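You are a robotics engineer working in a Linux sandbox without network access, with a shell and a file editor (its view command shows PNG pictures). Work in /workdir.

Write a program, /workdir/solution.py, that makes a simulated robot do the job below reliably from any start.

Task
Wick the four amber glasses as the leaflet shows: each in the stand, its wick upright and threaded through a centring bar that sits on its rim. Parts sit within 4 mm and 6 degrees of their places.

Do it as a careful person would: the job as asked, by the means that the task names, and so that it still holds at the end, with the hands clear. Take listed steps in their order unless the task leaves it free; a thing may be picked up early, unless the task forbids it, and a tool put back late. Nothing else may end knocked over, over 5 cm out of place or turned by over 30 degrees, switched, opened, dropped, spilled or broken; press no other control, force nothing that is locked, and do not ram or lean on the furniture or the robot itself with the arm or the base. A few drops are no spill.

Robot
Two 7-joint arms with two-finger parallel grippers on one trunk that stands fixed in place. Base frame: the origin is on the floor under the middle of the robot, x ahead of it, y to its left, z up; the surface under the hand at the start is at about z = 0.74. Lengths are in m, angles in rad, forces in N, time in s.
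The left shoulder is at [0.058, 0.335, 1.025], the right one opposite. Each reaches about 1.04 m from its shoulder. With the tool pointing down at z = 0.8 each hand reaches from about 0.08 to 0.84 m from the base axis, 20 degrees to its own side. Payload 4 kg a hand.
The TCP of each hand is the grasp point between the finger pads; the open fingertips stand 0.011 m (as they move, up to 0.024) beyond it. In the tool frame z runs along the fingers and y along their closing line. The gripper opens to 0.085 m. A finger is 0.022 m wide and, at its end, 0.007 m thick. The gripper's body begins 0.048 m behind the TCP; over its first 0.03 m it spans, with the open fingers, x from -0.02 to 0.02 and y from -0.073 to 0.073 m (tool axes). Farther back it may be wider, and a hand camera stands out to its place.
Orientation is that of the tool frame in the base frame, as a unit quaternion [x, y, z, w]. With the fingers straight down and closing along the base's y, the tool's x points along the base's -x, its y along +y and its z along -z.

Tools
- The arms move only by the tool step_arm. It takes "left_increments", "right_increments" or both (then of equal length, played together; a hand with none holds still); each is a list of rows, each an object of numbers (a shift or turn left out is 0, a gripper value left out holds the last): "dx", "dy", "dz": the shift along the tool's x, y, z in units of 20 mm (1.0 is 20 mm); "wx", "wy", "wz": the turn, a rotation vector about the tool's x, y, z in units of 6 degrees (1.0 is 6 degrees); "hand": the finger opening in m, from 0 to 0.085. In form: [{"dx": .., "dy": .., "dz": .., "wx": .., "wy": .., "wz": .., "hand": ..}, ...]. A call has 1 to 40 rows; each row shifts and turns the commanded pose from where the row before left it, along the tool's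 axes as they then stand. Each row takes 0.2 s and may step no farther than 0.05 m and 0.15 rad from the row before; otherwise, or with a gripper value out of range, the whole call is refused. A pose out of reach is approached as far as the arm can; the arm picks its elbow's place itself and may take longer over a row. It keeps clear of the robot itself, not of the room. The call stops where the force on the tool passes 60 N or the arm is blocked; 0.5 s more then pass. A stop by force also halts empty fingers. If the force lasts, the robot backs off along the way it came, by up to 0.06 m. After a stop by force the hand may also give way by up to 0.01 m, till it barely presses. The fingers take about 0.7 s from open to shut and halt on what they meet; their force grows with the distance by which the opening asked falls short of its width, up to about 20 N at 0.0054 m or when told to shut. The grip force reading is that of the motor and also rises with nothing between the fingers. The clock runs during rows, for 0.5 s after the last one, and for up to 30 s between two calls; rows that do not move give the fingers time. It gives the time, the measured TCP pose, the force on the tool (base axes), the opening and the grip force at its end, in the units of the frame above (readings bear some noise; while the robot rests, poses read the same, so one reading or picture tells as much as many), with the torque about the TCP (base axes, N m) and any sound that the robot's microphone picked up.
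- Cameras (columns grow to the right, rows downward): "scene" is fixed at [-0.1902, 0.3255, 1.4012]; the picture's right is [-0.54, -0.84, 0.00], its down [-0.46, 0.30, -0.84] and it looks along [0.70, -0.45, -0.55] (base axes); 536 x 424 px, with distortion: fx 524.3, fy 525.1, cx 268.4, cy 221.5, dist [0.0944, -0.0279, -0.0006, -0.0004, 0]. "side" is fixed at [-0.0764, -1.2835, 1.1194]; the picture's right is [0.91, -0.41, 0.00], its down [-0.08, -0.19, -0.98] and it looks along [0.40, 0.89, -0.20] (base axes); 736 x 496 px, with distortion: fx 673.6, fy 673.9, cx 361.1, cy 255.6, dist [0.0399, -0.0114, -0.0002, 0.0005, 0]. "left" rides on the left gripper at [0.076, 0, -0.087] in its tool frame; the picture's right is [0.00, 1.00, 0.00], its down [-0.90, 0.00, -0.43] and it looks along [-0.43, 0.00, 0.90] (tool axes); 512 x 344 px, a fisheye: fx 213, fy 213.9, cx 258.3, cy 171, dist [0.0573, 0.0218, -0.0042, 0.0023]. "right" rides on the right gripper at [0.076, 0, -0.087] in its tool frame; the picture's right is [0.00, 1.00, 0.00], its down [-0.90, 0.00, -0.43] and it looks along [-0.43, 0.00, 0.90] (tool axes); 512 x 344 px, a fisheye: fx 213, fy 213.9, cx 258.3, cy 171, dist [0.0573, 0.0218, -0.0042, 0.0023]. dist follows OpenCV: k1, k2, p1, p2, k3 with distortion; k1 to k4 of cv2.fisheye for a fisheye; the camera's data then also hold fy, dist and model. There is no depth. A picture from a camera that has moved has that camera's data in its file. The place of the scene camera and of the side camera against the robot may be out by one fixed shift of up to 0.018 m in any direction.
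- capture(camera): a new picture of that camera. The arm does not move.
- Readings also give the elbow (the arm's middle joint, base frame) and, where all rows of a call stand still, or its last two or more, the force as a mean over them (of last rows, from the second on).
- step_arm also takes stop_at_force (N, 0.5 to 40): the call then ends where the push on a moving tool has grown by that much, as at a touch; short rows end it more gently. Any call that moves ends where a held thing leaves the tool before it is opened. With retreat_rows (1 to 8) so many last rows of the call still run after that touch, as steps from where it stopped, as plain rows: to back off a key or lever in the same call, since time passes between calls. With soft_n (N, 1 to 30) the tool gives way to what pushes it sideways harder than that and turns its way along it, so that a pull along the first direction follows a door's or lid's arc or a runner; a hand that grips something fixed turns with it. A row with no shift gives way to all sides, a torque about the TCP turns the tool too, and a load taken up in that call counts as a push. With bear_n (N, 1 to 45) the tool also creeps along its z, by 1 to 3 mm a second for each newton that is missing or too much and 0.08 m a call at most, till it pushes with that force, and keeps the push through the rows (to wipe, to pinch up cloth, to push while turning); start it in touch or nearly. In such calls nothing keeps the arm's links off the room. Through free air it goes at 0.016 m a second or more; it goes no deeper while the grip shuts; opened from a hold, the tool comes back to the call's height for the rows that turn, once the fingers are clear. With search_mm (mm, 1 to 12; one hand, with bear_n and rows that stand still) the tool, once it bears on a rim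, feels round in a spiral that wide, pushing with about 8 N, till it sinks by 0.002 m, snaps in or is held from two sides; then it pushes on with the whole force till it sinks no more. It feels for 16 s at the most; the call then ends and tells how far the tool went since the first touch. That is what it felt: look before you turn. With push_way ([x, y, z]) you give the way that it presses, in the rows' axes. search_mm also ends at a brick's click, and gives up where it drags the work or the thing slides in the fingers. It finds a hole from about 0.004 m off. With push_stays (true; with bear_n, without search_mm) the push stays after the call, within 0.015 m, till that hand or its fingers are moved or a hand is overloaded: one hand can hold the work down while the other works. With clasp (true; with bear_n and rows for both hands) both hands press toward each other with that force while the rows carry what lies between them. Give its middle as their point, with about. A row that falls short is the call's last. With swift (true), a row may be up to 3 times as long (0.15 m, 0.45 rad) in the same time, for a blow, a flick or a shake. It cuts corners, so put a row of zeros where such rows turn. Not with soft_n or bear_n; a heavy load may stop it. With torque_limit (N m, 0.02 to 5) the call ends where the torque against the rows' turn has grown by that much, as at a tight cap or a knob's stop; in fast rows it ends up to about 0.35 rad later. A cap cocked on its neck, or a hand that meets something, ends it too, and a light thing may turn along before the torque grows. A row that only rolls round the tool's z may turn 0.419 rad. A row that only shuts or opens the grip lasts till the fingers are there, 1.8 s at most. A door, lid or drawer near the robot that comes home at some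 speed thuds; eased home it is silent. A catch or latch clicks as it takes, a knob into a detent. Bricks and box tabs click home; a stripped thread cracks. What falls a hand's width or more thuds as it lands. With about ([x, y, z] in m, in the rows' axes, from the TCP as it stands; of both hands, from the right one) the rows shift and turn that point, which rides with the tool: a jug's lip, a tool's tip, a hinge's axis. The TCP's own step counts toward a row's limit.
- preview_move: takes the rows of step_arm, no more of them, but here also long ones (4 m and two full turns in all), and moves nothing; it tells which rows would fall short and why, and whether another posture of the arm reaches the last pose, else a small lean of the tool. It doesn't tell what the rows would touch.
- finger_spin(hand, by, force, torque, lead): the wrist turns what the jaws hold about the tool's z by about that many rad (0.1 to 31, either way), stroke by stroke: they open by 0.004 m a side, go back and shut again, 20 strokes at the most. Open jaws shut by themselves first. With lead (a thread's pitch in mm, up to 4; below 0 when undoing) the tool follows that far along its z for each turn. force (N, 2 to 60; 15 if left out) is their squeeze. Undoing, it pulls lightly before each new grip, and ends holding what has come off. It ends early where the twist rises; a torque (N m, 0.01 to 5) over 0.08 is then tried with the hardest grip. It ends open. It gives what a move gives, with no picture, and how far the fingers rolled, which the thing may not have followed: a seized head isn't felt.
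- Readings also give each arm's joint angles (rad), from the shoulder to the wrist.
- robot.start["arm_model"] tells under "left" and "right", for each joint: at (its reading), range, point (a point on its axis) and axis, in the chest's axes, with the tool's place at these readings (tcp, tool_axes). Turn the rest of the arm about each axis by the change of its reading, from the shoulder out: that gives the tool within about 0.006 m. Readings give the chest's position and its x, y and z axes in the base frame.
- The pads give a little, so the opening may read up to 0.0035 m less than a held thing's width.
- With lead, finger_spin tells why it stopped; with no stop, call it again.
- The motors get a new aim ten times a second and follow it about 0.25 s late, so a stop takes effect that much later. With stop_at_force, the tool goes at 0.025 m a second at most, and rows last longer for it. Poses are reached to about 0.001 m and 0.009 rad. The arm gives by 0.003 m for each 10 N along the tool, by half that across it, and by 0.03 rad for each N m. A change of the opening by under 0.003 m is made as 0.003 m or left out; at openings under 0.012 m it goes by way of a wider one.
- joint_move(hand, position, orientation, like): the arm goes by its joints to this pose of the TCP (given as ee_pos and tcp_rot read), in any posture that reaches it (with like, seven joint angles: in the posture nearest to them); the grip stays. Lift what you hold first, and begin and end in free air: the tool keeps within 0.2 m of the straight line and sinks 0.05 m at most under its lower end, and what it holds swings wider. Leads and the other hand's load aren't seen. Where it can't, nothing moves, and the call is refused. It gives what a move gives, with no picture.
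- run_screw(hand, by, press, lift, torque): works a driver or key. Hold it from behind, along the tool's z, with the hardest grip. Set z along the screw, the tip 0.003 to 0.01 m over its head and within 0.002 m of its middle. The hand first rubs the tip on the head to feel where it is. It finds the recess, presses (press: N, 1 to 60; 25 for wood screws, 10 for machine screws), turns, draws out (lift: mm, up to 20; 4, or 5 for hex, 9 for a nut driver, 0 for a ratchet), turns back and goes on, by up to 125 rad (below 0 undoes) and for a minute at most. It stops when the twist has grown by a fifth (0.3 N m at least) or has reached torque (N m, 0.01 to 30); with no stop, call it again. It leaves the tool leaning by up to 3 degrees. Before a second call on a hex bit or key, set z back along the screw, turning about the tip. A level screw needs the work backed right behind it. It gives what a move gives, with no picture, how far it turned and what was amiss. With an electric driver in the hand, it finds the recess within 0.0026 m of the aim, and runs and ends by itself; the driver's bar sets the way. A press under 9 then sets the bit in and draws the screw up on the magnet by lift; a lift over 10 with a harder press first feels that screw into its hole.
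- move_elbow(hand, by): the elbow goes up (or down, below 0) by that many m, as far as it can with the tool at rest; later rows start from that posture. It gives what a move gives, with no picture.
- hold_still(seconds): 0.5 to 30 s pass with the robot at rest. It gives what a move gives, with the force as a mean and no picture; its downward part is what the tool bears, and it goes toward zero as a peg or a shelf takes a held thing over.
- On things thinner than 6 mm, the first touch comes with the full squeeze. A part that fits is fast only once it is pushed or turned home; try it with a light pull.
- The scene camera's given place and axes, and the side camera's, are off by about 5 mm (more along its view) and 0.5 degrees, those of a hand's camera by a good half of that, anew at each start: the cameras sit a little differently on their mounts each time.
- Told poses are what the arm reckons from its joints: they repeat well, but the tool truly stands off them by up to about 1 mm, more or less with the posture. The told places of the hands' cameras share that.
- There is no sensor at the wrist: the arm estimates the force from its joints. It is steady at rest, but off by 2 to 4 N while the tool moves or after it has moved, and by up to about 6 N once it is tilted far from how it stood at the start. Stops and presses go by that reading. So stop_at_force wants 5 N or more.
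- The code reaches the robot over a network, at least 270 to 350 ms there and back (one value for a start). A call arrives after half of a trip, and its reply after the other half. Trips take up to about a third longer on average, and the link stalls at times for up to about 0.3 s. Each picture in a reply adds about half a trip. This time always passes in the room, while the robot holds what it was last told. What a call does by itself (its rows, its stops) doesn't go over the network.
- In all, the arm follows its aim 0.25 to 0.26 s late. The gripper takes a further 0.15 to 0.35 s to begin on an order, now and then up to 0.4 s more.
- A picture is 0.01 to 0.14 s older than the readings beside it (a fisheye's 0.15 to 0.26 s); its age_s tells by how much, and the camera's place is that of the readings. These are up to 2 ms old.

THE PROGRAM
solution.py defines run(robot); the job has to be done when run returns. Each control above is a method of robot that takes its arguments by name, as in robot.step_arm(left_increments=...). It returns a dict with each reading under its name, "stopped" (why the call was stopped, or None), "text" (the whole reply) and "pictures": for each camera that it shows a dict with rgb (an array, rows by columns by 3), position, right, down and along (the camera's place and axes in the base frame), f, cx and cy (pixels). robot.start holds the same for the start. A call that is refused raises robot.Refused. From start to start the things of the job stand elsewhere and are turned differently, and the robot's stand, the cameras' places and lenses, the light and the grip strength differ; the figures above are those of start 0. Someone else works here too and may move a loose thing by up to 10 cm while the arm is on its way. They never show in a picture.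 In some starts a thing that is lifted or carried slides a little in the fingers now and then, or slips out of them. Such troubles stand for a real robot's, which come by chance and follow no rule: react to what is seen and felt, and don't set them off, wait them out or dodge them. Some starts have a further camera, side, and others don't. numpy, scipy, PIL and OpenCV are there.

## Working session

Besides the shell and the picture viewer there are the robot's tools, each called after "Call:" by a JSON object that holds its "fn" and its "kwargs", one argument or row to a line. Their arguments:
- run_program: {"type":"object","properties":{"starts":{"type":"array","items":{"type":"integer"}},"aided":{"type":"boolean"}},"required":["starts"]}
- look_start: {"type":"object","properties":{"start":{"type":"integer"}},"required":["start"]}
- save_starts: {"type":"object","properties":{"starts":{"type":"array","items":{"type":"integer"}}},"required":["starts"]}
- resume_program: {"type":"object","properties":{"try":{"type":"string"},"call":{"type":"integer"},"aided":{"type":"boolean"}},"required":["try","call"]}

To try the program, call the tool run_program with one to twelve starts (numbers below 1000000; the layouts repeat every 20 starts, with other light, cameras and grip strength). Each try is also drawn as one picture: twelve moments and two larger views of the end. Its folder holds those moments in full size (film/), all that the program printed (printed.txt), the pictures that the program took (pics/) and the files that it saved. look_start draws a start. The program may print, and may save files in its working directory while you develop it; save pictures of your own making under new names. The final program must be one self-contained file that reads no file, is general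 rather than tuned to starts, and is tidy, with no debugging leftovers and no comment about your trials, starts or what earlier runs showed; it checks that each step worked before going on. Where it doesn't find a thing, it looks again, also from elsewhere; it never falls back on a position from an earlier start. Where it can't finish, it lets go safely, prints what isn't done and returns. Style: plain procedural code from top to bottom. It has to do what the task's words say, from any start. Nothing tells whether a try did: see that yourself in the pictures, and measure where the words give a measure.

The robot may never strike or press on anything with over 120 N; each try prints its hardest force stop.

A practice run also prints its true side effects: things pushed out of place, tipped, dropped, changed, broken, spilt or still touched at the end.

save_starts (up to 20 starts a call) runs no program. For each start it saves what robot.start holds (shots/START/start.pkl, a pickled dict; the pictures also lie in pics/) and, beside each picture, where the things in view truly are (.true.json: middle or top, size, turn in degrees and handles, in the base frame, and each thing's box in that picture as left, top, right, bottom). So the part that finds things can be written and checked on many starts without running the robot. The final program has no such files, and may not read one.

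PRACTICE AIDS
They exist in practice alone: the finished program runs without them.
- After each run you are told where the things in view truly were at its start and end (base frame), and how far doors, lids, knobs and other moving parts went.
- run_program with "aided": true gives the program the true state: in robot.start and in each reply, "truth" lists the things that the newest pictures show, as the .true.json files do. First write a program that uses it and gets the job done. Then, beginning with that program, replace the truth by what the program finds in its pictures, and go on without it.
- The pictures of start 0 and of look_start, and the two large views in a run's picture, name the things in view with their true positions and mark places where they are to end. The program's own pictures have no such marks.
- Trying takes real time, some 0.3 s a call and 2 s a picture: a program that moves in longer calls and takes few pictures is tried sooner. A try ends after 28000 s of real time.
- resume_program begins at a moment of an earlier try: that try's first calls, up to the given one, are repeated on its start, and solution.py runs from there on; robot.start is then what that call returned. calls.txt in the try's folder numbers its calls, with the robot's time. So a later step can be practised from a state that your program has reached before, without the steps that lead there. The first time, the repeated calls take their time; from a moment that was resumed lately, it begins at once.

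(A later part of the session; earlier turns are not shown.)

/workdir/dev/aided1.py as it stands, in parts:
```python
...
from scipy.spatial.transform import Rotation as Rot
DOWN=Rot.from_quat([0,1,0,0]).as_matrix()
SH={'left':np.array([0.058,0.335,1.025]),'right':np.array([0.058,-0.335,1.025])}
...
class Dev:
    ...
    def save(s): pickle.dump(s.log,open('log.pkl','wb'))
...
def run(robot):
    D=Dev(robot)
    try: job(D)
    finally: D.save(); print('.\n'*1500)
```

Call:
{"fn": "run_program", "kwargs": {
  "starts": [1,4,9],
  "aided": true
}}

```text
start 1: the program ran to its end; ended at 339 s after 198 calls; force stops 0; side effects: none; picture: runs/006_start1/film.png
truly, at the start (base frame, m): amber glass middle [0.368, 0.133, 0.777], turned -4.0 degrees; long wick middle [0.553, -0.385, 0.792], turned -90.0 degrees; centring bar middle [0.423, -0.26, 0.756], turned -119.0 degrees; amber glass middle [0.405, 0.214, 0.777], turned -13.0 degrees; long wick middle [0.553, -0.46, 0.792], turned -90.0 degrees; centring bar middle [0.33, -0.449, 0.756], turned -55.0 degrees; amber glass middle [0.411, -0.016, 0.777], turned 14.0 degrees; long wick middle [0.483, -0.385, 0.792], turned -90.0 degrees; centring bar middle [0.32, -0.139, 0.756], turned -78.0 degrees; amber glass middle [0.57, 0.222, 0.777], turned -35.0 degrees; long wick middle [0.483, -0.46, 0.792], turned -90.0 degrees; centring bar middle [0.482, -0.515, 0.756], turned 83.0 degrees; pouring stand middle [0.518, -0.17, 0.763], turned -90.0 degrees; blue work board middle [0.453, -0.17, 0.744], turned -90.0 degrees; candle batch leaflet middle [0.756, -0.2, 0.873], turned -89.0 degrees
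truly, at the end (base frame, m): amber glass middle [0.519, -0.209, 0.793], turned -7.0 degrees; long wick middle [0.518, -0.053, 0.814], turned -70.0 degrees; centring bar middle [0.517, -0.13, 0.822], turned 0.0 degrees; amber glass middle [0.517, -0.053, 0.793], turned -14.0 degrees; long wick middle [0.518, -0.21, 0.814], turned -70.0 degrees; centring bar middle [0.518, -0.21, 0.822], turned 0.0 degrees; amber glass middle [0.518, -0.287, 0.793], turned 14.0 degrees; long wick middle [0.518, -0.131, 0.814], turned -70.0 degrees; centring bar middle [0.519, -0.053, 0.822], turned 0.0 degrees; amber glass middle [0.518, -0.132, 0.793], turned -35.0 degrees; long wick middle [0.517, -0.287, 0.814], turned -70.0 degrees; centring bar middle [0.518, -0.287, 0.822], turned -180.0 degrees; pouring stand middle [0.518, -0.17, 0.763], turned -90.0 degrees; blue work board middle [0.453, -0.17, 0.744], turned -90.0 degrees; candle batch leaflet middle [0.756, -0.2, 0.873], turned -89.0 degrees

.
.
.
.
.
.
.
.
.
.
.
.
.
.
.
.
.
.
.
.
.
.
.
.
.
.
.
.
.
.
.
.
.
.
.
.
.
.
.
.
.
.
.
.
.
.
.
.
.
.
.
.
.
.
.
.
.
.
.
.
.
.
.
.
.
.
.
.
.
.
.
.
.
.
.
.
.
.
.
.
.
.
.
.
.
.
.
.
.
.
.
.
.
.
.
.
.
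.
.
.
.
.
.
.
.
.
.
.
.
.
.
.
.
.
.
.
.
.
.
.
.
.
.
.
.
.
.
.
.
.
.
.
.
.
.
.
.
.
.
.
.
.
.
.
.
.
.
.
.
.
.
.
.
.
.
.
.
.
.
.
.
.
.
.
.
.
.
.
.
.
.
.
.
.
.
.
.
.
.
.
.
.
.
.
.
.
.
.
.
.
.
.
.
.
.
.
.
.
.
.
.
.
.
.
.
.
.
.
.
.
.
.
.
.
.
.
.
.
.
.
.
.
.
.
.
.
.
.
.
.
.
.
.
.
.
.
.
.
.
.
.
.
.
.
.
.
.
.
.
.
.
.
.
.
.
.
.
.
.
.
.
.
.
.
.
.
.
.
.
.
.
.
.
.
.
.
.
.
.
.
.
.
.
.
.
.
.
.
.
.
.
.
.
.
.
.
.
.
.
.
.
.
.
.
.
.
.
.
.
.
.
.
.
.
.
.
.
.
.
.
.
.
.
.
.
.
.
.
.
.
.
.
.
.
.
.
.
.
.
.
.
.
.
.
.
.
.
.
.
.
.
.
.
.
.
.
.
.
.
.
.
.
.
.
.
.
.
.
.
.
.
.
.
.
.
.
.
.
.
.
.
.
.
.
.
.
.
.
.
.
.
.
.
.
.
.
.
.
.
.
.
.
.
.
.
.
.
.
.
.
.
.
.
.
.
.
.
.
.
.
.
.
.
.
.
.
.
.
.
.
.
.
.
.
.
.
.
.
.
.
.
.
.
.
.
.
.
.
.
.
.
.
.
.
.
.
.
.
.
.
.
.
.
.
.
.
.
.
.
.
.
.
.
.
.
.
.
.
.
.
.
.
.
.
.
.
.
.
.
.
.
.
.
.
.
.
.
.
.
.
.
.
.
.
.
.
.
.
.
.
.
.
.
.
.
.
.
.
.
.
.
.
.
.
.
.
.
.
.
.
.
.
.
.
.
.
.
.
.
.
.
.
.
.
.
.
.
.
.
.
.
.
.
.
.
.
.
.
.
.
.
.
.
.
.
.
.
.
.
.
.
.
.
.
.
.
.
.
.
.
.
.
.
.
.
.
.
.
.
.
.
.
.
.
.
.
.
.
.
.
.
.
.
.
.
.
.
.
.
.
.
.
.
.
.
.
.
.
.
.
.
.
.
.
.
.
.
.
.
.
.
.
.
.
.
.
.
.
.
.
.
.
.
.
.
.
.
.
.
.
.
.
.
.
.
.
.
.
.
.
.
.
.
.
.
.
.
.
.
.
.
.
.
.
.
.
.
.
.
.
.
.
.
.
.
.
.
.
.
.
.
.
.
.
.
.
.
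.
.
.
.
.
.
.
.
.
.
.
.
.
.
.
.
.
.
.
.
.
.
.
.
.
.
.
.
.
.
.
.
.
.
.
.
.
.
.
.
.
.
.
.
.
.
.
.
.
.
.
.
.
.
.
.
.
.
.
.
.
.
.
.
.
.
.
.
.
.
.
.
.
.
.
.
.
.
.
.
.
.
.
.
.
.
.
.
.
.
.
.
.
.
.
.
.
.
.
.
.
.
.
.
.
.
.
.
.
.
.
.
.
.
.
.
.
.
.
.
.
.
.
.
.
.
.
.
.
.
.
.
.
.
.
.
.
.
.
.
.
.
.
.
.
.
.
.
.
.
.
.
.
.
.
.
.
.
.
.
.
.
.
.
.
.
.
.
.
.
.
.
.
.
.
.
.
.
.
.
.
.
.
.
.
.
.
.
.
.
.
.
.
.
.
.
.
.
.
.
.
.
.
.
.
.
.
.
.
.
.
.
.
.
.
.
.
.
.
.
.
.
.
.
.
.
.
.
.
.
.
.
.
.
.
.
.
.
.
.
.
.
.
.
.
.
.
.
.
.
.
.
.
.
.
.
.
.
.
.
.
.
.
.
.
.
.
.
.
.
.
.
.
.
.
.
.
.
.
.
.
.
.
.
.
.
.
.
.
.
.
.
.
.
.
.
.
.
.
.
.
.
.
.
.
.
.
.
.
.
.
.
.
.
.
.
.
.
.
.
.
.
.
.
.
.
.
.
.
.
.
.
.
.
.
.
.
.
.
.
.
.
.
.
.
.
.
.
.
.
.
.
.
.
.
.
.
.
.
.
.
.
.
.
.
.
.
.
.
.
.
.
.
.
.
.
.
.
.
.
.
.
.
.
.
.
.
.
.
.
.
.
.
.
.
.
.
.
.
.
.
.
.
.
.
.
.
.
.
.
.
.
.
.
.
.
.
.
.
.
.
.
.
.
.
.
.
.
.
.
.
.
.
.
.
.
.
.
.
.
.
.
.
.
.
.
.
.
.
.
.
.
.
.
.
.
.
.
.
.
.
.
.
.
.
.
.
.
.
.
.
.
.
.
.
.
.
.
.
.
.
.
.
.
.
.
.
.
.
.
.
.
.
.
.
.
.
.
.
.
.
.
.
.
.
.
.
.
.
.
.
.
.
.
.
.
.
.
.
.
.
.
.
.
.
.
.
.
.
.
.
.
.
.
.
.
.
.
.
.
.
.
.
.
.
.
.
.
.
.
.
.

start 4: the program ran to its end; ended at 333 s after 187 calls; force stops 0; side effects: none; picture: runs/006_start4/film.png
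truly, at the start (base frame, m): amber glass middle [0.46, 0.215, 0.777], turned -177.0 degrees; long wick middle [0.553, -0.335, 0.792], turned -90.0 degrees; centring bar middle [0.409, -0.207, 0.756], turned -144.0 degrees; amber glass middle [0.553, 0.267, 0.777], turned -52.0 degrees; long wick middle [0.553, -0.41, 0.792], turned -90.0 degrees; centring bar middle [0.4, -0.144, 0.756], turned 158.0 degrees; amber glass middle [0.418, 0.124, 0.777], turned 139.0 degrees; long wick middle [0.483, -0.335, 0.792], turned -90.0 degrees; centring bar middle [0.359, -0.083, 0.756], turned 165.0 degrees; amber glass middle [0.537, 0.175, 0.777], turned -18.0 degrees; long wick middle [0.483, -0.41, 0.792], turned -90.0 degrees; centring bar middle [0.418, -0.451, 0.756], turned -68.0 degrees; pouring stand middle [0.518, -0.12, 0.763], turned -90.0 degrees; blue work board middle [0.453, -0.12, 0.744], turned -90.0 degrees; candle batch leaflet middle [0.758, -0.073, 0.873], turned -88.0 degrees
truly, at the end (base frame, m): amber glass middle [0.517, -0.081, 0.793], turned -162.0 degrees; long wick middle [0.518, -0.003, 0.814], turned -70.0 degrees; centring bar middle [0.517, -0.159, 0.822], turned 0.0 degrees; amber glass middle [0.518, -0.16, 0.793], turned -53.0 degrees; long wick middle [0.518, -0.159, 0.814], turned -70.0 degrees; centring bar middle [0.517, -0.081, 0.822], turned -180.0 degrees; amber glass middle [0.518, -0.238, 0.793], turned 139.0 degrees; long wick middle [0.518, -0.08, 0.814], turned -70.0 degrees; centring bar middle [0.519, -0.003, 0.822], turned -180.0 degrees; amber glass middle [0.517, -0.003, 0.793], turned -48.0 degrees; long wick middle [0.518, -0.237, 0.814], turned -70.0 degrees; centring bar middle [0.518, -0.237, 0.822],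 turned 0.0 degrees; pouring stand middle [0.518, -0.12, 0.763], turned -90.0 degrees; blue work board middle [0.453, -0.12, 0.744], turned -90.0 degrees; candle batch leaflet middle [0.758, -0.073, 0.873], turned -88.0 degrees

.
.
.
.
.
.
.
.
.
.
.
.
.
.
.
.
.
.
.
.
.
.
.
.
.
.
.
.
.
.
.
.
.
.
.
.
.
.
.
.
.
.
.
.
.
.
.
.
.
.
.
.
.
.
.
.
.
.
.
.
.
.
.
.
.
.
.
.
.
.
.
.
.
.
.
.
.
.
.
.
.
.
.
.
.
.
.
.
.
.
.
.
.
.
.
.
.
.
.
.
.
.
.
.
.
.
.
.
.
.
.
.
.
.
.
.
.
.
.
.
.
.
.
.
.
.
.
.
.
.
.
.
.
.
.
.
.
.
.
.
.
.
.
.
.
.
.
.
.
.
.
.
.
.
.
.
.
.
.
.
.
.
.
.
.
.
.
.
.
.
.
.
.
.
.
.
.
.
.
.
.
.
.
.
.
.
.
.
.
.
.
.
.
.
.
.
.
.
.
.
.
.
.
.
.
.
.
.
.
.
.
.
.
.
.
.
.
.
.
.
.
.
.
.
.
.
.
.
.
.
.
.
.
.
.
.
.
.
.
.
.
.
.
.
.
.
.
.
.
.
.
.
.
.
.
.
.
.
.
.
.
.
.
.
.
.
.
.
.
.
.
.
.
.
.
.
.
.
.
.
.
.
.
.
.
.
.
.
.
.
.
.
.
.
.
.
.
.
.
.
.
.
.
.
.
.
.
.
.
.
.
.
.
.
.
.
.
.
.
.
.
.
.
.
.
.
.
.
.
.
.
.
.
.
.
.
.
.
.
.
.
.
.
.
.
.
.
.
.
.
.
.
.
.
.
.
.
.
.
.
.
.
.
.
.
.
.
.
.
.
.
.
.
.
.
.
.
.
.
.
.
.
.
.
.
.
.
.
.
.
.
.
.
.
.
.
.
.
.
.
.
.
.
.
.
.
.
.
.
.
.
.
.
.
.
.
.
.
.
.
.
.
.
.
.
.
.
.
.
.
.
.
.
.
.
.
.
.
.
.
.
.
.
.
.
.
.
.
.
.
.
.
.
.
.
.
.
.
.
.
.
.
.
.
.
.
.
.
.
.
.
.
.
.
.
.
.
.
.
.
.
.
.
.
.
.
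.
.
.
.
.
.
.
.
.
.
.
.
.
.
.
.
.
.
.
.
.
.
.
.
.
.
.
.
.
.
.
.
.
.
.
.
.
.
.
.
.
.
.
.
.
.
.
.
.
.
.
.
.
.
.
.
.
.
.
.
.
.
.
.
.
.
.
.
.
.
.
.
.
.
.
.
.
.
.
.
.
.
.
.
.
.
.
.
.
.
.
.
.
.
.
.
.
.
.
.
.
.
.
.
.
.
.
.
.
.
.
.
.
.
.
.
.
.
.
.
.
.
.
.
.
.
.
.
.
.
.
.
.
.
.
.
.
.
.
.
.
.
.
.
.
.
.
.
.
.
.
.
.
.
.
.
.
.
.
.
.
.
.
.
.
.
.
.
.
.
.
.
.
.
.
.
.
.
.
.
.
.
.
.
.
.
.
.
.
.
.
.
.
.
.
.
.
.
.
.
.
.
.
.
.
.
.
.
.
.
.
.
.
.
.
.
.
.
.
.
.
.
.
.
.
.
.
.
.
.
.
.
.
.
.
.
.
.
.
.
.
.
.
.
.
.
.
.
.
.
.
.
.
.
.
.
.
.
.
.
.
.
.
.
.
.
.
.
.
.
.
.
.
.
.
.
.
.
.
.
.
.
.
.
.
.
.
.
.
.
.
.
.
.
.
.
.
.
.
.
.
.
.
.
.
.
.
.
.
.
.
.
.
.
.
.
.
.
.
.
.
.
.
.
.
.
.
.
.
.
.
.
.
.
.
.
.
.
.
.
.
.
.
.
.
.
.
.
.
.
.
.
.
.
.
.
.
.
.
.
.
.
.
.
.
.
.
.
.
.
.
.
.
.
.
.
.
.
.
.
.
.
.
.
.
.
.
.
.
.
.
.
.
.
.
.
.
.
.
.
.
.
.
.
.
.
.
.
.
.
.
.
.
.
.
.
.
.
.
.
.
.
.
.
.
.
.
.
.
.
.
.
.
.
.
.
.
.
.
.
.
.
.
.
.
.
.
.
.
.
.
.
.
.
.
.
.
.
.
.
.
.
.
.
.
.
.
.
.
.
.
.
.
.
.
.
.
.
.
.
.
.
.
.
.
.
.
.
.
.
.
.
.
.
.
.
.
.
.
.
.
.
.
.
.
.
.
.
.
.
.
.
.
.
.
.
.
.
.
.
.
.
.
.
.
.
.
.
.
.
.
.
.
.
.
.
.
.
.
.
.
.
.
.
.
.
.
.
.
.
.
.
.
.
.
.
.
.
.
.
.
.
.
.
.
.
.
.
.
.
.
.
.
.
.
.
.
.
.
.
.
.
.
.
.
.
.
.
.
.
.
.
.
.
.
.
.
.
.
.
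.
.
.
.
.
.
.
.
.
.
.
.
.
.
.
.
.
.
.
.
.
.
.
.
.
.
.
.
.
.
.
.
.
.
.
.
.
.
.
.
.
.
.
.
.
.
.
.
.
.
.
.
.
.
.
.
.
.
.
.
.
.
.
.
.
.
.
.
.
.
.
.
.
.
.
.
.
.
.
.
.
.
.
.
.
.
.
.
.
.
.
.
.
.
.
.
.
.
.
.
.
.
.
.
.
.
.
.
.
.
.
.
.
.
.
.
.
.
.
.
.
.
.
.
.
.
.
.
.
.
.
.
.
.
.
.
.
.
.
.
.
.
.
.
.
.
.
.
.
.
.
.
.
.
.
.
.
.
.
.
.
.
.

start 9: the program ran to its end; ended at 333 s after 187 calls; force stops 0; side effects: none; picture: runs/006_start9/film.png
truly, at the start (base frame, m): amber glass middle [0.285, 0.009, 0.777], turned 44.0 degrees; long wick middle [0.503, -0.385, 0.792], turned -90.0 degrees; centring bar middle [0.322, -0.217, 0.756], turned -100.0 degrees; amber glass middle [0.527, 0.188, 0.777], turned 135.0 degrees; long wick middle [0.503, -0.46, 0.792], turned -90.0 degrees; centring bar middle [0.555, -0.525, 0.756], turned -78.0 degrees; amber glass middle [0.509, 0.049, 0.777], turned -92.0 degrees; long wick middle [0.433, -0.385, 0.792], turned -90.0 degrees; centring bar middle [0.249, -0.404, 0.756], turned -113.0 degrees; amber glass middle [0.317, 0.185, 0.777], turned -151.0 degrees; long wick middle [0.433, -0.46, 0.792], turned -90.0 degrees; centring bar middle [0.45, -0.544, 0.756], turned 105.0 degrees; pouring stand middle [0.468, -0.17, 0.763], turned -90.0 degrees; candle batch leaflet middle [0.71, -0.141, 0.873], turned -86.0 degrees; blue work board middle [0.403, -0.17, 0.744], turned -90.0 degrees
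truly, at the end (base frame, m): amber glass middle [0.468, -0.287, 0.793], turned 45.0 degrees; long wick middle [0.469, -0.053, 0.814], turned -70.0 degrees; centring bar middle [0.469, -0.052, 0.822], turned 0.0 degrees; amber glass middle [0.468, -0.131, 0.793], turned 135.0 degrees; long wick middle [0.469, -0.209, 0.814], turned -72.0 degrees; centring bar middle [0.468, -0.209, 0.822], turned 0.0 degrees; amber glass middle [0.469, -0.209, 0.793], turned -92.0 degrees; long wick middle [0.469, -0.131, 0.814], turned -70.0 degrees; centring bar middle [0.468, -0.132, 0.822], turned 0.0 degrees; amber glass middle [0.468, -0.051, 0.793], turned -150.0 degrees; long wick middle [0.469, -0.287, 0.814], turned -70.0 degrees; centring bar middle [0.47, -0.287, 0.822], turned -180.0 degrees; pouring stand middle [0.468, -0.17, 0.763], turned -90.0 degrees; blue work board middle [0.403, -0.17, 0.744], turned -90.0 degrees; candle batch leaflet middle [0.71, -0.141, 0.873], turned -86.0 degrees

.
.
.
.
.
.
.
.
.
.
.
.
.
.
.
.
.
.
.
.
.
.
.
.
.
.
.
.
.
.
.
.
.
.
.
.
.
.
.
.
.
.
.
.
.
.
.
.
.
.
.
.
.
.
.
.
.
.
.
.
.
.
.
.
.
.
.
.
.
.
.
.
.
.
.
.
.
.
.
.
.
.
.
.
.
.
.
.
.
.
.
.
.
.
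.
.
.
.
.
.
.
.
.
.
.
.
.
.
.
.
.
.
.
.
.
.
.
.
.
.
.
.
.
.
.
.
.
.
.
.
.
.
.
.
.
.
.
.
.
.
.
.
.
.
.
.
.
.
.
.
.
.
.
.
.
.
.
.
.
.
.
.
.
.
.
.
.
.
.
.
.
.
.
.
.
.
.
.
.
.
.
.
.
.
.
.
.
.
.
.
.
.
.
.
.
.
.
.
.
.
.
.
.
.
.
.
.
.
.
.
.
.
.
.
.
.
.
.
.
.
.
.
.
.
.
.
.
.
.
.
.
.
.
.
.
.
.
.
.
.
.
.
.
.
.
.
.
.
.
.
.
.
.
.
.
.
.
.
.
.
.
.
.
.
.
.
.
.
.
.
.
.
.
.
.
.
.
.
.
.
.
.
.
.
.
.
.
.
.
.
.
.
.
.
.
.
.
.
.
.
.
.
.
.
.
.
.
.
.
.
.
.
.
.
.
.
.
.
.
.
.
.
.
.
.
.
.
.
.
.
.
.
.
.
.
.
.
.
.
.
.
.
.
.
.
.
.
.
.
.
.
.
.
.
.
.
.
.
.
.
.
.
.
.
.
.
.
.
.
.
.
.
.
.
.
.
.
.
.
.
.
.
.
.
.
.
.
.
.
.
.
.
.
.
.
.
.
.
.
.
.
.
.
.
.
.
.
.
.
.
.
.
.
.
.
.
.
.
.
.
.
.
.
.
.
.
.
.
.
.
.
.
.
.
.
.
.
.
.
.
.
.
.
.
.
.
.
.
.
.
.
.
.
.
.
.
.
.
.
.
.
.
.
.
.
.
.
.
.
.
.
.
.
.
.
.
.
.
.
.
.
.
.
.
.
.
.
.
.
.
.
.
.
.
.
.
.
.
.
.
.
.
.
.
.
.
.
.
.
.
.
.
.
.
.
.
.
.
.
.
.
.
.
.
.
.
.
.
.
.
.
.
.
.
.
.
.
.
.
.
.
.
.
.
.
.
.
.
.
.
.
.
.
.
.
.
.
.
.
.
.
.
.
.
.
.
.
.
.
.
.
.
.
.
.
.
.
.
.
.
.
.
.
.
.
.
.
.
.
.
.
.
.
.
.
.
.
.
.
.
.
.
.
.
.
.
.
.
.
.
.
.
.
.
.
.
.
.
.
.
.
.
.
.
.
.
.
.
.
.
.
.
.
.
.
.
.
.
.
.
.
.
.
.
.
.
.
.
.
.
.
.
.
.
.
.
.
.
.
.
.
.
.
.
.
.
.
.
.
.
.
.
.
.
.
.
.
.
.
.
.
.
.
.
.
.
.
.
.
.
.
.
.
.
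.
.
.
.
.
.
.
.
.
.
.
.
.
.
.
.
.
.
.
.
.
.
.
.
.
.
.
.
.
.
.
.
.
.
.
.
.
.
.
.
.
.
.
.
.
.
.
.
.
.
.
.
.
.
.
.
.
.
.
.
.
.
.
.
.
.
.
.
.
.
.
.
.
.
.
.
.
.
.
.
.
.
.
.
.
.
.
.
.
.
.
.
.
.
.
.
.
.
.
.
.
.
.
.
.
.
.
.
.
.
.
.
.
.
.
.
.
.
.
.
.
.
.
.
.
.
.
.
.
.
.
.
.
.
.
.
.
.
.
.
.
.
.
.
.
.
.
.
.
.
.
.
.
.
.
.
.
.
.
.
.
.
.
.
.
.
.
.
.
.
.
.
.
.
.
.
.
.
.
.
.
.
.
.
.
.
.
.
.
.
.
.
.
.
.
.
.
.
.
.
.
.
.
.
.
.
.
.
.
.
.
.
.
.
.
.
.
.
.
.
.
.
.
.
.
.
.
.
.
.
.
.
.
.
.
.
.
.
.
.
.
.
.
.
.
.
.
.
.
.
.
.
.
.
.
.
.
.
.
.
.
.
.
.
.
.
.
.
.
.
.
.
.
.
.
.
.
.
.
.
.
.
.
.
.
.
.
.
.
.
.
.
.
.
.
.
.
.
.
.
.
.
.
.
.
.
.
.
.
.
.
.
.
.
.
.
.
.
.
.
.
.
.
.
.
.
.
.
.
.
.
.
.
.
.
.
.
.
.
.
.
.
.
.
.
.
.
.
.
.
.
.
.
.
.
.
.
.
.
.
.
.
.
.
.
.
.
.
.
.
.
.
.
.
.
.
.
.
.
.
.
.
.
.
.
.
.
.
.
.
.
.
.
.
.
.
.
.
.
.
.
.
.
.
.
.
.
.
.
.
.
.
.
.
.
.
.
.
.
.
.
.
.
.
.
.
.
.
.
.
.
.
.
.
.
.
.
.
.
.
.
.
.
.
.
.
.
.
.
.
.
.
.
.
.
.
.
.
.
.
.
.
.
.
.
.
.
.
.
.
.
.
.
.
.
.
.
.
.
.
.
.
.
.
.
.
.
.
.
.
.
.
.
.
.
.
.
.
.
.
.
.
.
.
.
.
.
.
.
.
.
.
.
.
.
.
.
.
.
.
.
.
.
.
.
.
.
.
.
.
.
.
.
.
.
.
.
.
.
.
.
.
.
.
.
.
.
.
.
.
.
.
.
.
.
```

```bash
cd /workdir; python3 - <<'EOF'
s=open('solution.py').read()
s=s.replace("    finally: D.save(); print('.\\n'*1500)","    finally: D.save(); LOG.close()")
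s=s.replace("DOWN=Rot","import builtins\nLOG=open('dev_log.txt','w')\ndef print(*a): builtins.print(*a,file=LOG)\nDOWN=Rot",1)
open('solution.py','w').write(s)
EOF
cp solution.py dev/aided1.py
for s in 1 4 9; do echo == $s; grep -E "joint_move|LOST|NOT IN|out of reach|left the|changed (glass|wick|bar|glass_low|cal|survey|lost) " runs/006_start$s/printed.txt | cut -c1-220;  grep -E "inhand" runs/006_start$s/printed.txt | sed 's/inhand//' | tr -s ' ' | tr '\n' ';'; echo; done; grep -B6 -A4 LOST runs/006_start1/printed.txt | cut -c1-200
```

```text
== 1
joint_move [0.47, -0.4199, 1.0202] [-0.229, 0.293, -0.016, 1.595, 0.007, 1.253, 0.208] [1.4, -1.2, -0.8] 7.4 []
joint_move [0.4702, 0.17, 1.0198] [0.382, 0.339, 0.017, 1.531, -0.005, 1.272, -0.361] [1.7, 0.7, -1.4] 15.4 []
   >> ['heard: thud', 'stopped in row 8 (right hand): the held thing left the tool; the commanded pose is now the measured one'] {'heard': 'thud'}
LOST bar
 [ 0.1 0.7 -18.8] 0; [ -0.9 -0.5 -19.1] 1; [ -0.3 -0.5 -19.7] 0; [ -0.1 0.5 -19.8] 0; [ -0.5 -0.3 -39.1] 0; [ -0.4 -0.7 -38.9] 0; [ 0.4 0.6 -39.1] 0; [ 0.8 0.6 -38.6] 0; [ -1.5 0. -23.3] 0 0.0; [ 0.6 -1.1 -24.1] 0 0.0; [ 0.2 0.2 -21.5] 0 0.0; [ -0.7 0.6 -22.9] 0 -180.0;
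== 4
joint_move [0.4699, -0.4198, 1.0197] [-0.225, 0.291, -0.009, 1.599, 0.003, 1.251, 0.216] [-0.2, 0.8, 1.4] 7.4 []
joint_move [0.4696, 0.1696, 1.0197] [0.363, 0.339, -0.007, 1.531, 0.002, 1.274, -0.368] [-0.7, 1.0, -1.1] 15.5 []
 [ -0.2 -1. -19.7] 1; [ -0.1 0.2 -20.1] 0; [ 0. 0.5 -19.7] 0; [ 0.5 0.3 -20.6] 0; [ 1.7 -0.1 -39.6] 0; [ 0.6 -1.1 -40. ] 0; [ -0.6 0.3 -38.5] 0; [ -0.5 -0.4 -39. ] 0; [ 0.1 -0.4 -22.7] 0 -180.0; [ 1.3 -0.7 -21.4] 0 180.0; [ -0.6 0.5 -23.2] 0 0.0; [ 0.1 0.2 -21.5] 0 0.0;
== 9
joint_move [0.47, -0.4197, 1.0201] [-0.276, 0.295, -0.08, 1.593, 0.028, 1.253, 0.19] [-1.3, 0.0, -1.4] 7.5 []
joint_move [0.4699, 0.1701, 1.0205] [0.387, 0.339, 0.024, 1.527, -0.005, 1.278, -0.365] [0.4, 1.7, -0.5] 16.2 []
 [ -0.2 2.8 -21.8] 1; [ -0.5 -1.6 -20.8] 0; [ -1.1 3.7 -37.3] 6; [ -0.2 0.1 -19.6] 1; [ 0. -0.6 -39.6] 0; [ 0.3 -0.7 -38.7] 0; [ -0.1 -0.2 -42. ] 0; [ 0.5 -0.4 -38.4] 0; [ 0.3 -0.6 -21.3] 0 0.0; [ 0. 0.2 -22.7] 4 0.0; [ -1.5 -0.2 -22.5] 1 0.0; [ -0.6 0.4 -22.2] 0 180.0;
136 r [ 0.32  -0.139  0.82 ] -78 err [-0.4  0.3 -0.3] 0.2 F [0.2, -0.1, 0.4] w 0.0348 0.1 q [ 0.3  0.5 -0.4  2.2  0.4  0.5  0.8] 239.5
138 r [ 0.32   -0.139   0.7785] -78 err [ 1.1 -0.5  0.1] 0.2 F [0.1, 0.3, 0.8] w 0.0348 0.0 q [ 0.4  0.6 -0.3  2.2  0.5  0.4  0.7] 241.4
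139 r [ 0.3211 -0.1394  0.7788] -78 err [0. 0. 0.] 0.0 F [0.2, 0.1, 0.6] w 0.016 17.7 q [ 0.4  0.6 -0.3  2.2  0.5  0.4  0.7] 243.2
140 r [ 0.518 -0.053  0.9  ] -55 err [-1.378e+02 -6.060e+01 -1.000e-01] 54.5 F [0.7, -0.7, -1.0] w 0.008 0.1 q [ 0.1  0.4 -0.6  1.9  0.3  0.9  1.3] 245.3
   >> ['heard: thud', 'stopped in row 8 (right hand): the held thing left the tool; the commanded pose is now the measured one'] {'heard': 'thud'}
      changed bheld centring bar [0.32, -0.139, 0.756] -> [0.351, -0.126, 0.756] -68.0 0
LOST bar
143 r [ 0.3802 -0.1136  0.9   ] -54 err [-0.4  0.3 -0.1] 0.1 F [0.6, -0.1, -0.2] w 0.08 0.0 q [ 0.1  0.4 -0.6  1.9  0.3  0.9  1.3] 248.4
145 r [ 0.351 -0.126  0.9  ] -68 err [ 0.6 -0.7  0.4] 0.3 F [0.0, -0.9, -1.3] w 0.0355 0.2 q [ 0.2  0.4 -0.6  2.   0.3  0.8  1.1] 250.9
147 r [ 0.351 -0.126  0.82 ] -68 err [-1.   0.9 -0.7] 0.3 F [0.2, -0.2, -0.5] w 0.0355 0.0 q [ 0.3  0.5 -0.5  2.1  0.4  0.6  0.9] 252.8
149 r [ 0.351  -0.126   0.7785] -68 err [ 0.8 -1.   0.1] 0.3 F [-0.7, -0.5, -0.8] w 0.0355 0.0 q [ 0.3  0.6 -0.4  2.1  0.5  0.5  0.9] 254.7
```

Call:
{"fn": "run_program", "kwargs": {
  "starts": [5,6,8,11,12,15,16,17],
  "aided": true
}}

```text
start 5: the program ran to its end; ended at 340 s after 187 calls; force stops 0; side effects: none; picture: runs/007_start5/film.png
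truly, at the start (base frame, m): amber glass middle [0.542, 0.106, 0.777], turned 125.0 degrees; long wick middle [0.503, -0.385, 0.792], turned -90.0 degrees; centring bar middle [0.51, -0.546, 0.756], turned -29.0 degrees; amber glass middle [0.463, 0.199, 0.777], turned -117.0 degrees; long wick middle [0.503, -0.46, 0.792], turned -90.0 degrees; centring bar middle [0.468, -0.425, 0.756], turned 89.0 degrees; amber glass middle [0.277, -0.114, 0.777], turned 162.0 degrees; long wick middle [0.433, -0.385, 0.792], turned -90.0 degrees; centring bar middle [0.287, -0.363, 0.756], turned -149.0 degrees; amber glass middle [0.335, 0.07, 0.777], turned 45.0 degrees; long wick middle [0.433, -0.46, 0.792], turned -90.0 degrees; centring bar middle [0.363, -0.507, 0.756], turned -42.0 degrees; pouring stand middle [0.468, -0.17, 0.763], turned -90.0 degrees; candle batch leaflet middle [0.726, -0.14, 0.873], turned -92.0 degrees; blue work board middle [0.403, -0.17, 0.744], turned -90.0 degrees
truly, at the end (base frame, m): amber glass middle [0.468, -0.053, 0.793], turned 125.0 degrees; long wick middle [0.469, -0.053, 0.814], turned -70.0 degrees; centring bar middle [0.469, -0.287, 0.822], turned 0.0 degrees; amber glass middle [0.467, -0.132, 0.793], turned -116.0 degrees; long wick middle [0.468, -0.21, 0.814], turned -70.0 degrees; centring bar middle [0.468, -0.131, 0.822], turned -180.0 degrees; amber glass middle [0.468, -0.287, 0.793], turned 162.0 degrees; long wick middle [0.467, -0.131, 0.814], turned -70.0 degrees; centring bar middle [0.468, -0.053, 0.822], turned 0.0 degrees; amber glass middle [0.468, -0.209, 0.793], turned 45.0 degrees; long wick middle [0.468, -0.287, 0.814], turned -70.0 degrees; centring bar middle [0.468, -0.21, 0.822], turned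 0.0 degrees; pouring stand middle [0.468, -0.17, 0.763], turned -90.0 degrees; blue work board middle [0.403, -0.17, 0.744], turned -90.0 degrees; candle batch leaflet middle [0.726, -0.14, 0.873], turned -92.0 degrees

start 6: the program ran to its end; ended at 330 s after 187 calls; force stops 0; side effects: none; picture: runs/007_start6/film.png
truly, at the start (base frame, m): amber glass middle [0.314, -0.169, 0.777], turned -108.0 degrees; long wick middle [0.503, -0.385, 0.792], turned -90.0 degrees; centring bar middle [0.366, -0.401, 0.756], turned -99.0 degrees; amber glass middle [0.418, 0.215, 0.777], turned 18.0 degrees; long wick middle [0.503, -0.46, 0.792], turned -90.0 degrees; centring bar middle [0.272, -0.366, 0.756], turned 19.0 degrees; amber glass middle [0.47, 0.054, 0.777], turned 71.0 degrees; long wick middle [0.433, -0.385, 0.792], turned -90.0 degrees; centring bar middle [0.561, -0.535, 0.756], turned 95.0 degrees; amber glass middle [0.337, 0.084, 0.777], turned 17.0 degrees; long wick middle [0.433, -0.46, 0.792], turned -90.0 degrees; centring bar middle [0.311, -0.466, 0.756], turned -128.0 degrees; pouring stand middle [0.468, -0.17, 0.763], turned -90.0 degrees; blue work board middle [0.403, -0.17, 0.744], turned -90.0 degrees; candle batch leaflet middle [0.711, -0.222, 0.873], turned -81.0 degrees
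truly, at the end (base frame, m): amber glass middle [0.468, -0.287, 0.793], turned -108.0 degrees; long wick middle [0.468, -0.052, 0.814], turned -71.0 degrees; centring bar middle [0.468, -0.131, 0.822], turned 0.0 degrees; amber glass middle [0.469, -0.131, 0.793], turned 18.0 degrees; long wick middle [0.468, -0.209, 0.814], turned -70.0 degrees; centring bar middle [0.468, -0.053, 0.822], turned -179.0 degrees; amber glass middle [0.469, -0.209, 0.793], turned 71.0 degrees; long wick middle [0.468, -0.132, 0.814], turned -70.0 degrees; centring bar middle [0.469, -0.286, 0.822], turned 180.0 degrees; amber glass middle [0.468, -0.053, 0.793], turned 17.0 degrees; long wick middle [0.468, -0.287, 0.814], turned -70.0 degrees; centring bar middle [0.469, -0.209, 0.822], turned 0.0 degrees; pouring stand middle [0.468, -0.17, 0.763], turned -90.0 degrees; blue work board middle [0.403, -0.17, 0.744], turned -90.0 degrees; candle batch leaflet middle [0.711, -0.222, 0.873], turned -81.0 degrees

start 8: the program ran to its end; ended at 346 s after 187 calls; force stops 0; side effects: none; picture: runs/007_start8/film.png
truly, at the start (base frame, m): amber glass middle [0.299, 0.137, 0.777], turned -29.0 degrees; long wick middle [0.503, -0.385, 0.792], turned -90.0 degrees; centring bar middle [0.276, -0.27, 0.756], turned -168.0 degrees; amber glass middle [0.431, 0.193, 0.777], turned -152.0 degrees; long wick middle [0.503, -0.46, 0.792], turned -90.0 degrees; centring bar middle [0.266, -0.07, 0.756], turned 157.0 degrees; amber glass middle [0.299, -0.003, 0.777], turned 170.0 degrees; long wick middle [0.433, -0.385, 0.792], turned -90.0 degrees; centring bar middle [0.297, -0.406, 0.756], turned 24.0 degrees; amber glass middle [0.347, -0.113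, 0.777], turned -54.0 degrees; long wick middle [0.433, -0.46, 0.792], turned -90.0 degrees; centring bar middle [0.322, -0.554, 0.756], turned -113.0 degrees; pouring stand middle [0.468, -0.17, 0.763], turned -90.0 degrees; candle batch leaflet middle [0.688, -0.13, 0.873], turned -90.0 degrees; blue work board middle [0.403, -0.17, 0.744], turned -90.0 degrees
truly, at the end (base frame, m): amber glass middle [0.468, -0.053, 0.793], turned -29.0 degrees; long wick middle [0.469, -0.053, 0.814], turned -70.0 degrees; centring bar middle [0.469, -0.13, 0.822], turned 0.0 degrees; amber glass middle [0.468, -0.131, 0.793], turned -152.0 degrees; long wick middle [0.468, -0.209, 0.814], turned -70.0 degrees; centring bar middle [0.469, -0.053, 0.822], turned -180.0 degrees; amber glass middle [0.467, -0.208, 0.793], turned 170.0 degrees; long wick middle [0.468, -0.131, 0.814], turned -71.0 degrees; centring bar middle [0.468, -0.208, 0.822], turned 180.0 degrees; amber glass middle [0.469, -0.287, 0.793], turned -55.0 degrees; long wick middle [0.468, -0.287, 0.814], turned -70.0 degrees; centring bar middle [0.468, -0.286, 0.822], turned 0.0 degrees; pouring stand middle [0.468, -0.17, 0.763], turned -90.0 degrees; blue work board middle [0.403, -0.17, 0.744], turned -90.0 degrees; candle batch leaflet middle [0.688, -0.13, 0.873], turned -90.0 degrees

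start 11: the program crashed; ended at 146 s after 73 calls; force stops 0; side effects: none; picture: runs/007_start11/film.png
truly, at the start (base frame, m): amber glass middle [0.612, 0.108, 0.777], turned -77.0 degrees; long wick middle [0.603, -0.335, 0.792], turned -90.0 degrees; centring bar middle [0.442, 0.005, 0.756], turned -91.0 degrees; amber glass middle [0.349, -0.015, 0.777], turned -129.0 degrees; long wick middle [0.603, -0.41, 0.792], turned -90.0 degrees; centring bar middle [0.376, -0.472, 0.756], turned 0.0 degrees; amber glass middle [0.482, 0.268, 0.777], turned 133.0 degrees; long wick middle [0.533, -0.335, 0.792], turned -90.0 degrees; centring bar middle [0.395, -0.165, 0.756], turned -16.0 degrees; amber glass middle [0.449, 0.176, 0.777], turned -17.0 degrees; long wick middle [0.533, -0.41, 0.792], turned -90.0 degrees; centring bar middle [0.608, -0.508, 0.756], turned 121.0 degrees; blue work board middle [0.503, -0.12, 0.744], turned -90.0 degrees; pouring stand middle [0.568, -0.12, 0.763], turned -90.0 degrees; candle batch leaflet middle [0.805, -0.149, 0.873], turned -82.0 degrees
truly, at the end (base frame, m): amber glass middle [0.569, -0.002, 0.793], turned -75.0 degrees; long wick middle [0.603, -0.335, 0.792], turned -90.0 degrees; centring bar middle [0.442, 0.005, 0.756], turned -91.0 degrees; amber glass middle [0.568, -0.237, 0.793], turned -129.0 degrees; long wick middle [0.603, -0.41, 0.792], turned -90.0 degrees; centring bar middle [0.376, -0.472, 0.756], turned 0.0 degrees; amber glass middle [0.569, -0.159, 0.793], turned 134.0 degrees; long wick middle [0.533, -0.335, 0.792], turned -90.0 degrees; centring bar middle [0.395, -0.165, 0.756], turned -16.0 degrees; amber glass middle [0.569, -0.082, 0.793],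 turned -16.0 degrees; long wick middle [0.533, -0.41, 0.792], turned -90.0 degrees; centring bar middle [0.608, -0.508, 0.756], turned 121.0 degrees; pouring stand middle [0.568, -0.12, 0.763], turned -90.0 degrees; blue work board middle [0.503, -0.12, 0.744], turned -90.0 degrees; candle batch leaflet middle [0.805, -0.149, 0.873], turned -82.0 degrees
Traceback (most recent call last):
  File "solution.py", line 183, in run
    try: job(D)
         ~~~^^^
  File "solution.py", line 138, in job
    use('right'); h='right'
    ~~~^^^^^^^^^
  File "solution.py", line 106, in use
    if h!=cur: move(cur,up(cur,0.95),PARK[cur]); cur=h
               ~~~~^^^^^^^^^^^^^^^^^^^^^^^^^^^^
  File "solution.py", line 56, in move
    if any('out of reach' in k for k in extra) and np.linalg.norm(T[:3,3]-B[:3,3])>0.01: raise RuntimeError('short')
                                                                                         ^^^^^^^^^^^^^^^^^^^^^^^^^^^
RuntimeError: short

start 12: the program ran to its end; ended at 348 s after 198 calls; force stops 0; side effects: none; picture: runs/007_start12/film.png
truly, at the start (base frame, m): amber glass middle [0.328, 0.127, 0.777], turned -71.0 degrees; long wick middle [0.553, -0.335, 0.792], turned -90.0 degrees; centring bar middle [0.396, -0.023, 0.756], turned -52.0 degrees; amber glass middle [0.302, -0.03, 0.777], turned -171.0 degrees; long wick middle [0.553, -0.41, 0.792], turned -90.0 degrees; centring bar middle [0.389, -0.409, 0.756], turned -24.0 degrees; amber glass middle [0.498, 0.277, 0.777], turned -80.0 degrees; long wick middle [0.483, -0.335, 0.792], turned -90.0 degrees; centring bar middle [0.606, -0.348, 0.756], turned 97.0 degrees; amber glass middle [0.529, 0.11, 0.777], turned -90.0 degrees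; long wick middle [0.483, -0.41, 0.792], turned -90.0 degrees; centring bar middle [0.313, -0.472, 0.756], turned -58.0 degrees; pouring stand middle [0.518, -0.12, 0.763], turned -90.0 degrees; blue work board middle [0.453, -0.12, 0.744], turned -90.0 degrees; candle batch leaflet middle [0.768, -0.139, 0.873], turned -78.0 degrees
truly, at the end (base frame, m): amber glass middle [0.517, -0.004, 0.793], turned -71.0 degrees; long wick middle [0.518, -0.003, 0.814], turned -70.0 degrees; centring bar middle [0.518, -0.004, 0.822], turned 0.0 degrees; amber glass middle [0.519, -0.236, 0.793], turned -170.0 degrees; long wick middle [0.518, -0.159, 0.814], turned -78.0 degrees; centring bar middle [0.518, -0.159, 0.822], turned 0.0 degrees; amber glass middle [0.518, -0.081, 0.793], turned -79.0 degrees; long wick middle [0.518, -0.082, 0.814], turned -70.0 degrees; centring bar middle [0.519, -0.081, 0.822], turned 180.0 degrees; amber glass middle [0.518, -0.159, 0.793], turned -90.0 degrees; long wick middle [0.518, -0.237, 0.814], turned -70.0 degrees; centring bar middle [0.519, -0.238, 0.822], turned 0.0 degrees; pouring stand middle [0.518, -0.12, 0.763], turned -90.0 degrees; blue work board middle [0.453, -0.12, 0.744], turned -90.0 degrees; candle batch leaflet middle [0.768, -0.139, 0.873], turned -78.0 degrees

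start 15: the program ran to its end; ended at 348 s after 198 calls; force stops 0; side effects: none; picture: runs/007_start15/film.png
truly, at the start (base frame, m): amber glass middle [0.556, 0.189, 0.777], turned 73.0 degrees; long wick middle [0.503, -0.385, 0.792], turned -90.0 degrees; centring bar middle [0.314, -0.033, 0.756], turned -65.0 degrees; amber glass middle [0.504, 0.105, 0.777], turned 127.0 degrees; long wick middle [0.503, -0.46, 0.792], turned -90.0 degrees; centring bar middle [0.332, -0.537, 0.756], turned 155.0 degrees; amber glass middle [0.384, -0.011, 0.777], turned 97.0 degrees; long wick middle [0.433, -0.385, 0.792], turned -90.0 degrees; centring bar middle [0.56, -0.527, 0.756], turned -75.0 degrees; amber glass middle [0.309, 0.1, 0.777], turned -102.0 degrees; long wick middle [0.433, -0.46, 0.792], turned -90.0 degrees; centring bar middle [0.248, -0.408, 0.756], turned 87.0 degrees; pouring stand middle [0.468, -0.17, 0.763], turned -90.0 degrees; blue work board middle [0.403, -0.17, 0.744], turned -90.0 degrees; candle batch leaflet middle [0.709, -0.088, 0.873], turned -97.0 degrees
truly, at the end (base frame, m): amber glass middle [0.468, -0.131, 0.793], turned 74.0 degrees; long wick middle [0.467, -0.053, 0.814], turned -70.0 degrees; centring bar middle [0.468, -0.053, 0.822], turned 0.0 degrees; amber glass middle [0.467, -0.054, 0.793], turned 128.0 degrees; long wick middle [0.469, -0.209, 0.814], turned -72.0 degrees; centring bar middle [0.468, -0.287, 0.822], turned -180.0 degrees; amber glass middle [0.468, -0.287, 0.793], turned 98.0 degrees; long wick middle [0.468, -0.131, 0.814], turned -70.0 degrees; centring bar middle [0.469, -0.21, 0.822], turned 0.0 degrees; amber glass middle [0.468, -0.209, 0.793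], turned -102.0 degrees; long wick middle [0.468, -0.288, 0.814], turned -70.0 degrees; centring bar middle [0.468, -0.13, 0.822], turned -180.0 degrees; pouring stand middle [0.468, -0.17, 0.763], turned -90.0 degrees; blue work board middle [0.403, -0.17, 0.744], turned -90.0 degrees; candle batch leaflet middle [0.709, -0.088, 0.873], turned -97.0 degrees

start 16: the program ran to its end; ended at 321 s after 187 calls; force stops 0; side effects: none; picture: runs/007_start16/film.png
truly, at the start (base frame, m): amber glass middle [0.319, 0.172, 0.777], turned -147.0 degrees; long wick middle [0.503, -0.385, 0.792], turned -90.0 degrees; centring bar middle [0.311, -0.089, 0.756], turned 50.0 degrees; amber glass middle [0.552, 0.122, 0.777], turned -112.0 degrees; long wick middle [0.503, -0.46, 0.792], turned -90.0 degrees; centring bar middle [0.315, -0.253, 0.756], turned -119.0 degrees; amber glass middle [0.278, -0.173, 0.777], turned 58.0 degrees; long wick middle [0.433, -0.385, 0.792], turned -90.0 degrees; centring bar middle [0.276, -0.468, 0.756], turned 96.0 degrees; amber glass middle [0.365, 0.038, 0.777], turned -38.0 degrees; long wick middle [0.433, -0.46, 0.792], turned -90.0 degrees; centring bar middle [0.303, -0.546, 0.756], turned -27.0 degrees; pouring stand middle [0.468, -0.17, 0.763], turned -90.0 degrees; blue work board middle [0.403, -0.17, 0.744], turned -90.0 degrees; candle batch leaflet middle [0.699, -0.144, 0.873], turned -91.0 degrees
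truly, at the end (base frame, m): amber glass middle [0.468, -0.131, 0.793], turned -147.0 degrees; long wick middle [0.469, -0.053, 0.814], turned -70.0 degrees; centring bar middle [0.468, -0.052, 0.822], turned 180.0 degrees; amber glass middle [0.468, -0.053, 0.793], turned -112.0 degrees; long wick middle [0.467, -0.209, 0.814], turned -70.0 degrees; centring bar middle [0.469, -0.131, 0.822], turned 0.0 degrees; amber glass middle [0.468, -0.286, 0.793], turned 58.0 degrees; long wick middle [0.467, -0.131, 0.814], turned -70.0 degrees; centring bar middle [0.468, -0.209, 0.822], turned 180.0 degrees; amber glass middle [0.469, -0.209, 0.793], turned -43.0 degrees; long wick middle [0.469, -0.287, 0.814], turned -70.0 degrees; centring bar middle [0.468, -0.288, 0.822], turned 0.0 degrees; pouring stand middle [0.468, -0.17, 0.763], turned -90.0 degrees; blue work board middle [0.403, -0.17, 0.744], turned -90.0 degrees; candle batch leaflet middle [0.699, -0.144, 0.873], turned -91.0 degrees

start 17: the program ran to its end; ended at 345 s after 189 calls; force stops 0; side effects: none; picture: runs/007_start17/film.png
truly, at the start (base frame, m): amber glass middle [0.519, 0.225, 0.777], turned 161.0 degrees; long wick middle [0.603, -0.385, 0.792], turned -90.0 degrees; centring bar middle [0.412, -0.475, 0.756], turned -7.0 degrees; amber glass middle [0.481, -0.094, 0.777], turned -88.0 degrees; long wick middle [0.603, -0.46, 0.792], turned -90.0 degrees; centring bar middle [0.411, -0.372, 0.756], turned -22.0 degrees; amber glass middle [0.416, 0.17, 0.777], turned -84.0 degrees; long wick middle [0.533, -0.385, 0.792], turned -90.0 degrees; centring bar middle [0.472, -0.217, 0.756], turned 132.0 degrees; amber glass middle [0.362, -0.042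, 0.777], turned -4.0 degrees; long wick middle [0.533, -0.46, 0.792], turned -90.0 degrees; centring bar middle [0.445, -0.432, 0.756], turned -19.0 degrees; blue work board middle [0.503, -0.17, 0.744], turned -90.0 degrees; pouring stand middle [0.568, -0.17, 0.763], turned -90.0 degrees; candle batch leaflet middle [0.807, -0.168, 0.873], turned -95.0 degrees
truly, at the end (base frame, m): amber glass middle [0.568, -0.131, 0.793], turned 161.0 degrees; long wick middle [0.568, -0.053, 0.814], turned -69.0 degrees; centring bar middle [0.569, -0.287, 0.822], turned 0.0 degrees; amber glass middle [0.568, -0.286, 0.793], turned -165.0 degrees; long wick middle [0.568, -0.209, 0.814], turned -70.0 degrees; centring bar middle [0.568, -0.132, 0.822], turned 0.0 degrees; amber glass middle [0.567, -0.054, 0.793], turned -83.0 degrees; long wick middle [0.569, -0.131, 0.814], turned -70.0 degrees; centring bar middle [0.568, -0.053, 0.822], turned 180.0 degrees; amber glass middle [0.568, -0.209, 0.793], turned -4.0 degrees; long wick middle [0.569, -0.288, 0.814], turned -70.0 degrees; centring bar middle [0.568, -0.209, 0.822], turned 0.0 degrees; pouring stand middle [0.568, -0.17, 0.763], turned -90.0 degrees; blue work board middle [0.503, -0.17, 0.744], turned -90.0 degrees; candle batch leaflet middle [0.807, -0.168, 0.873], turned -95.0 degrees
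```

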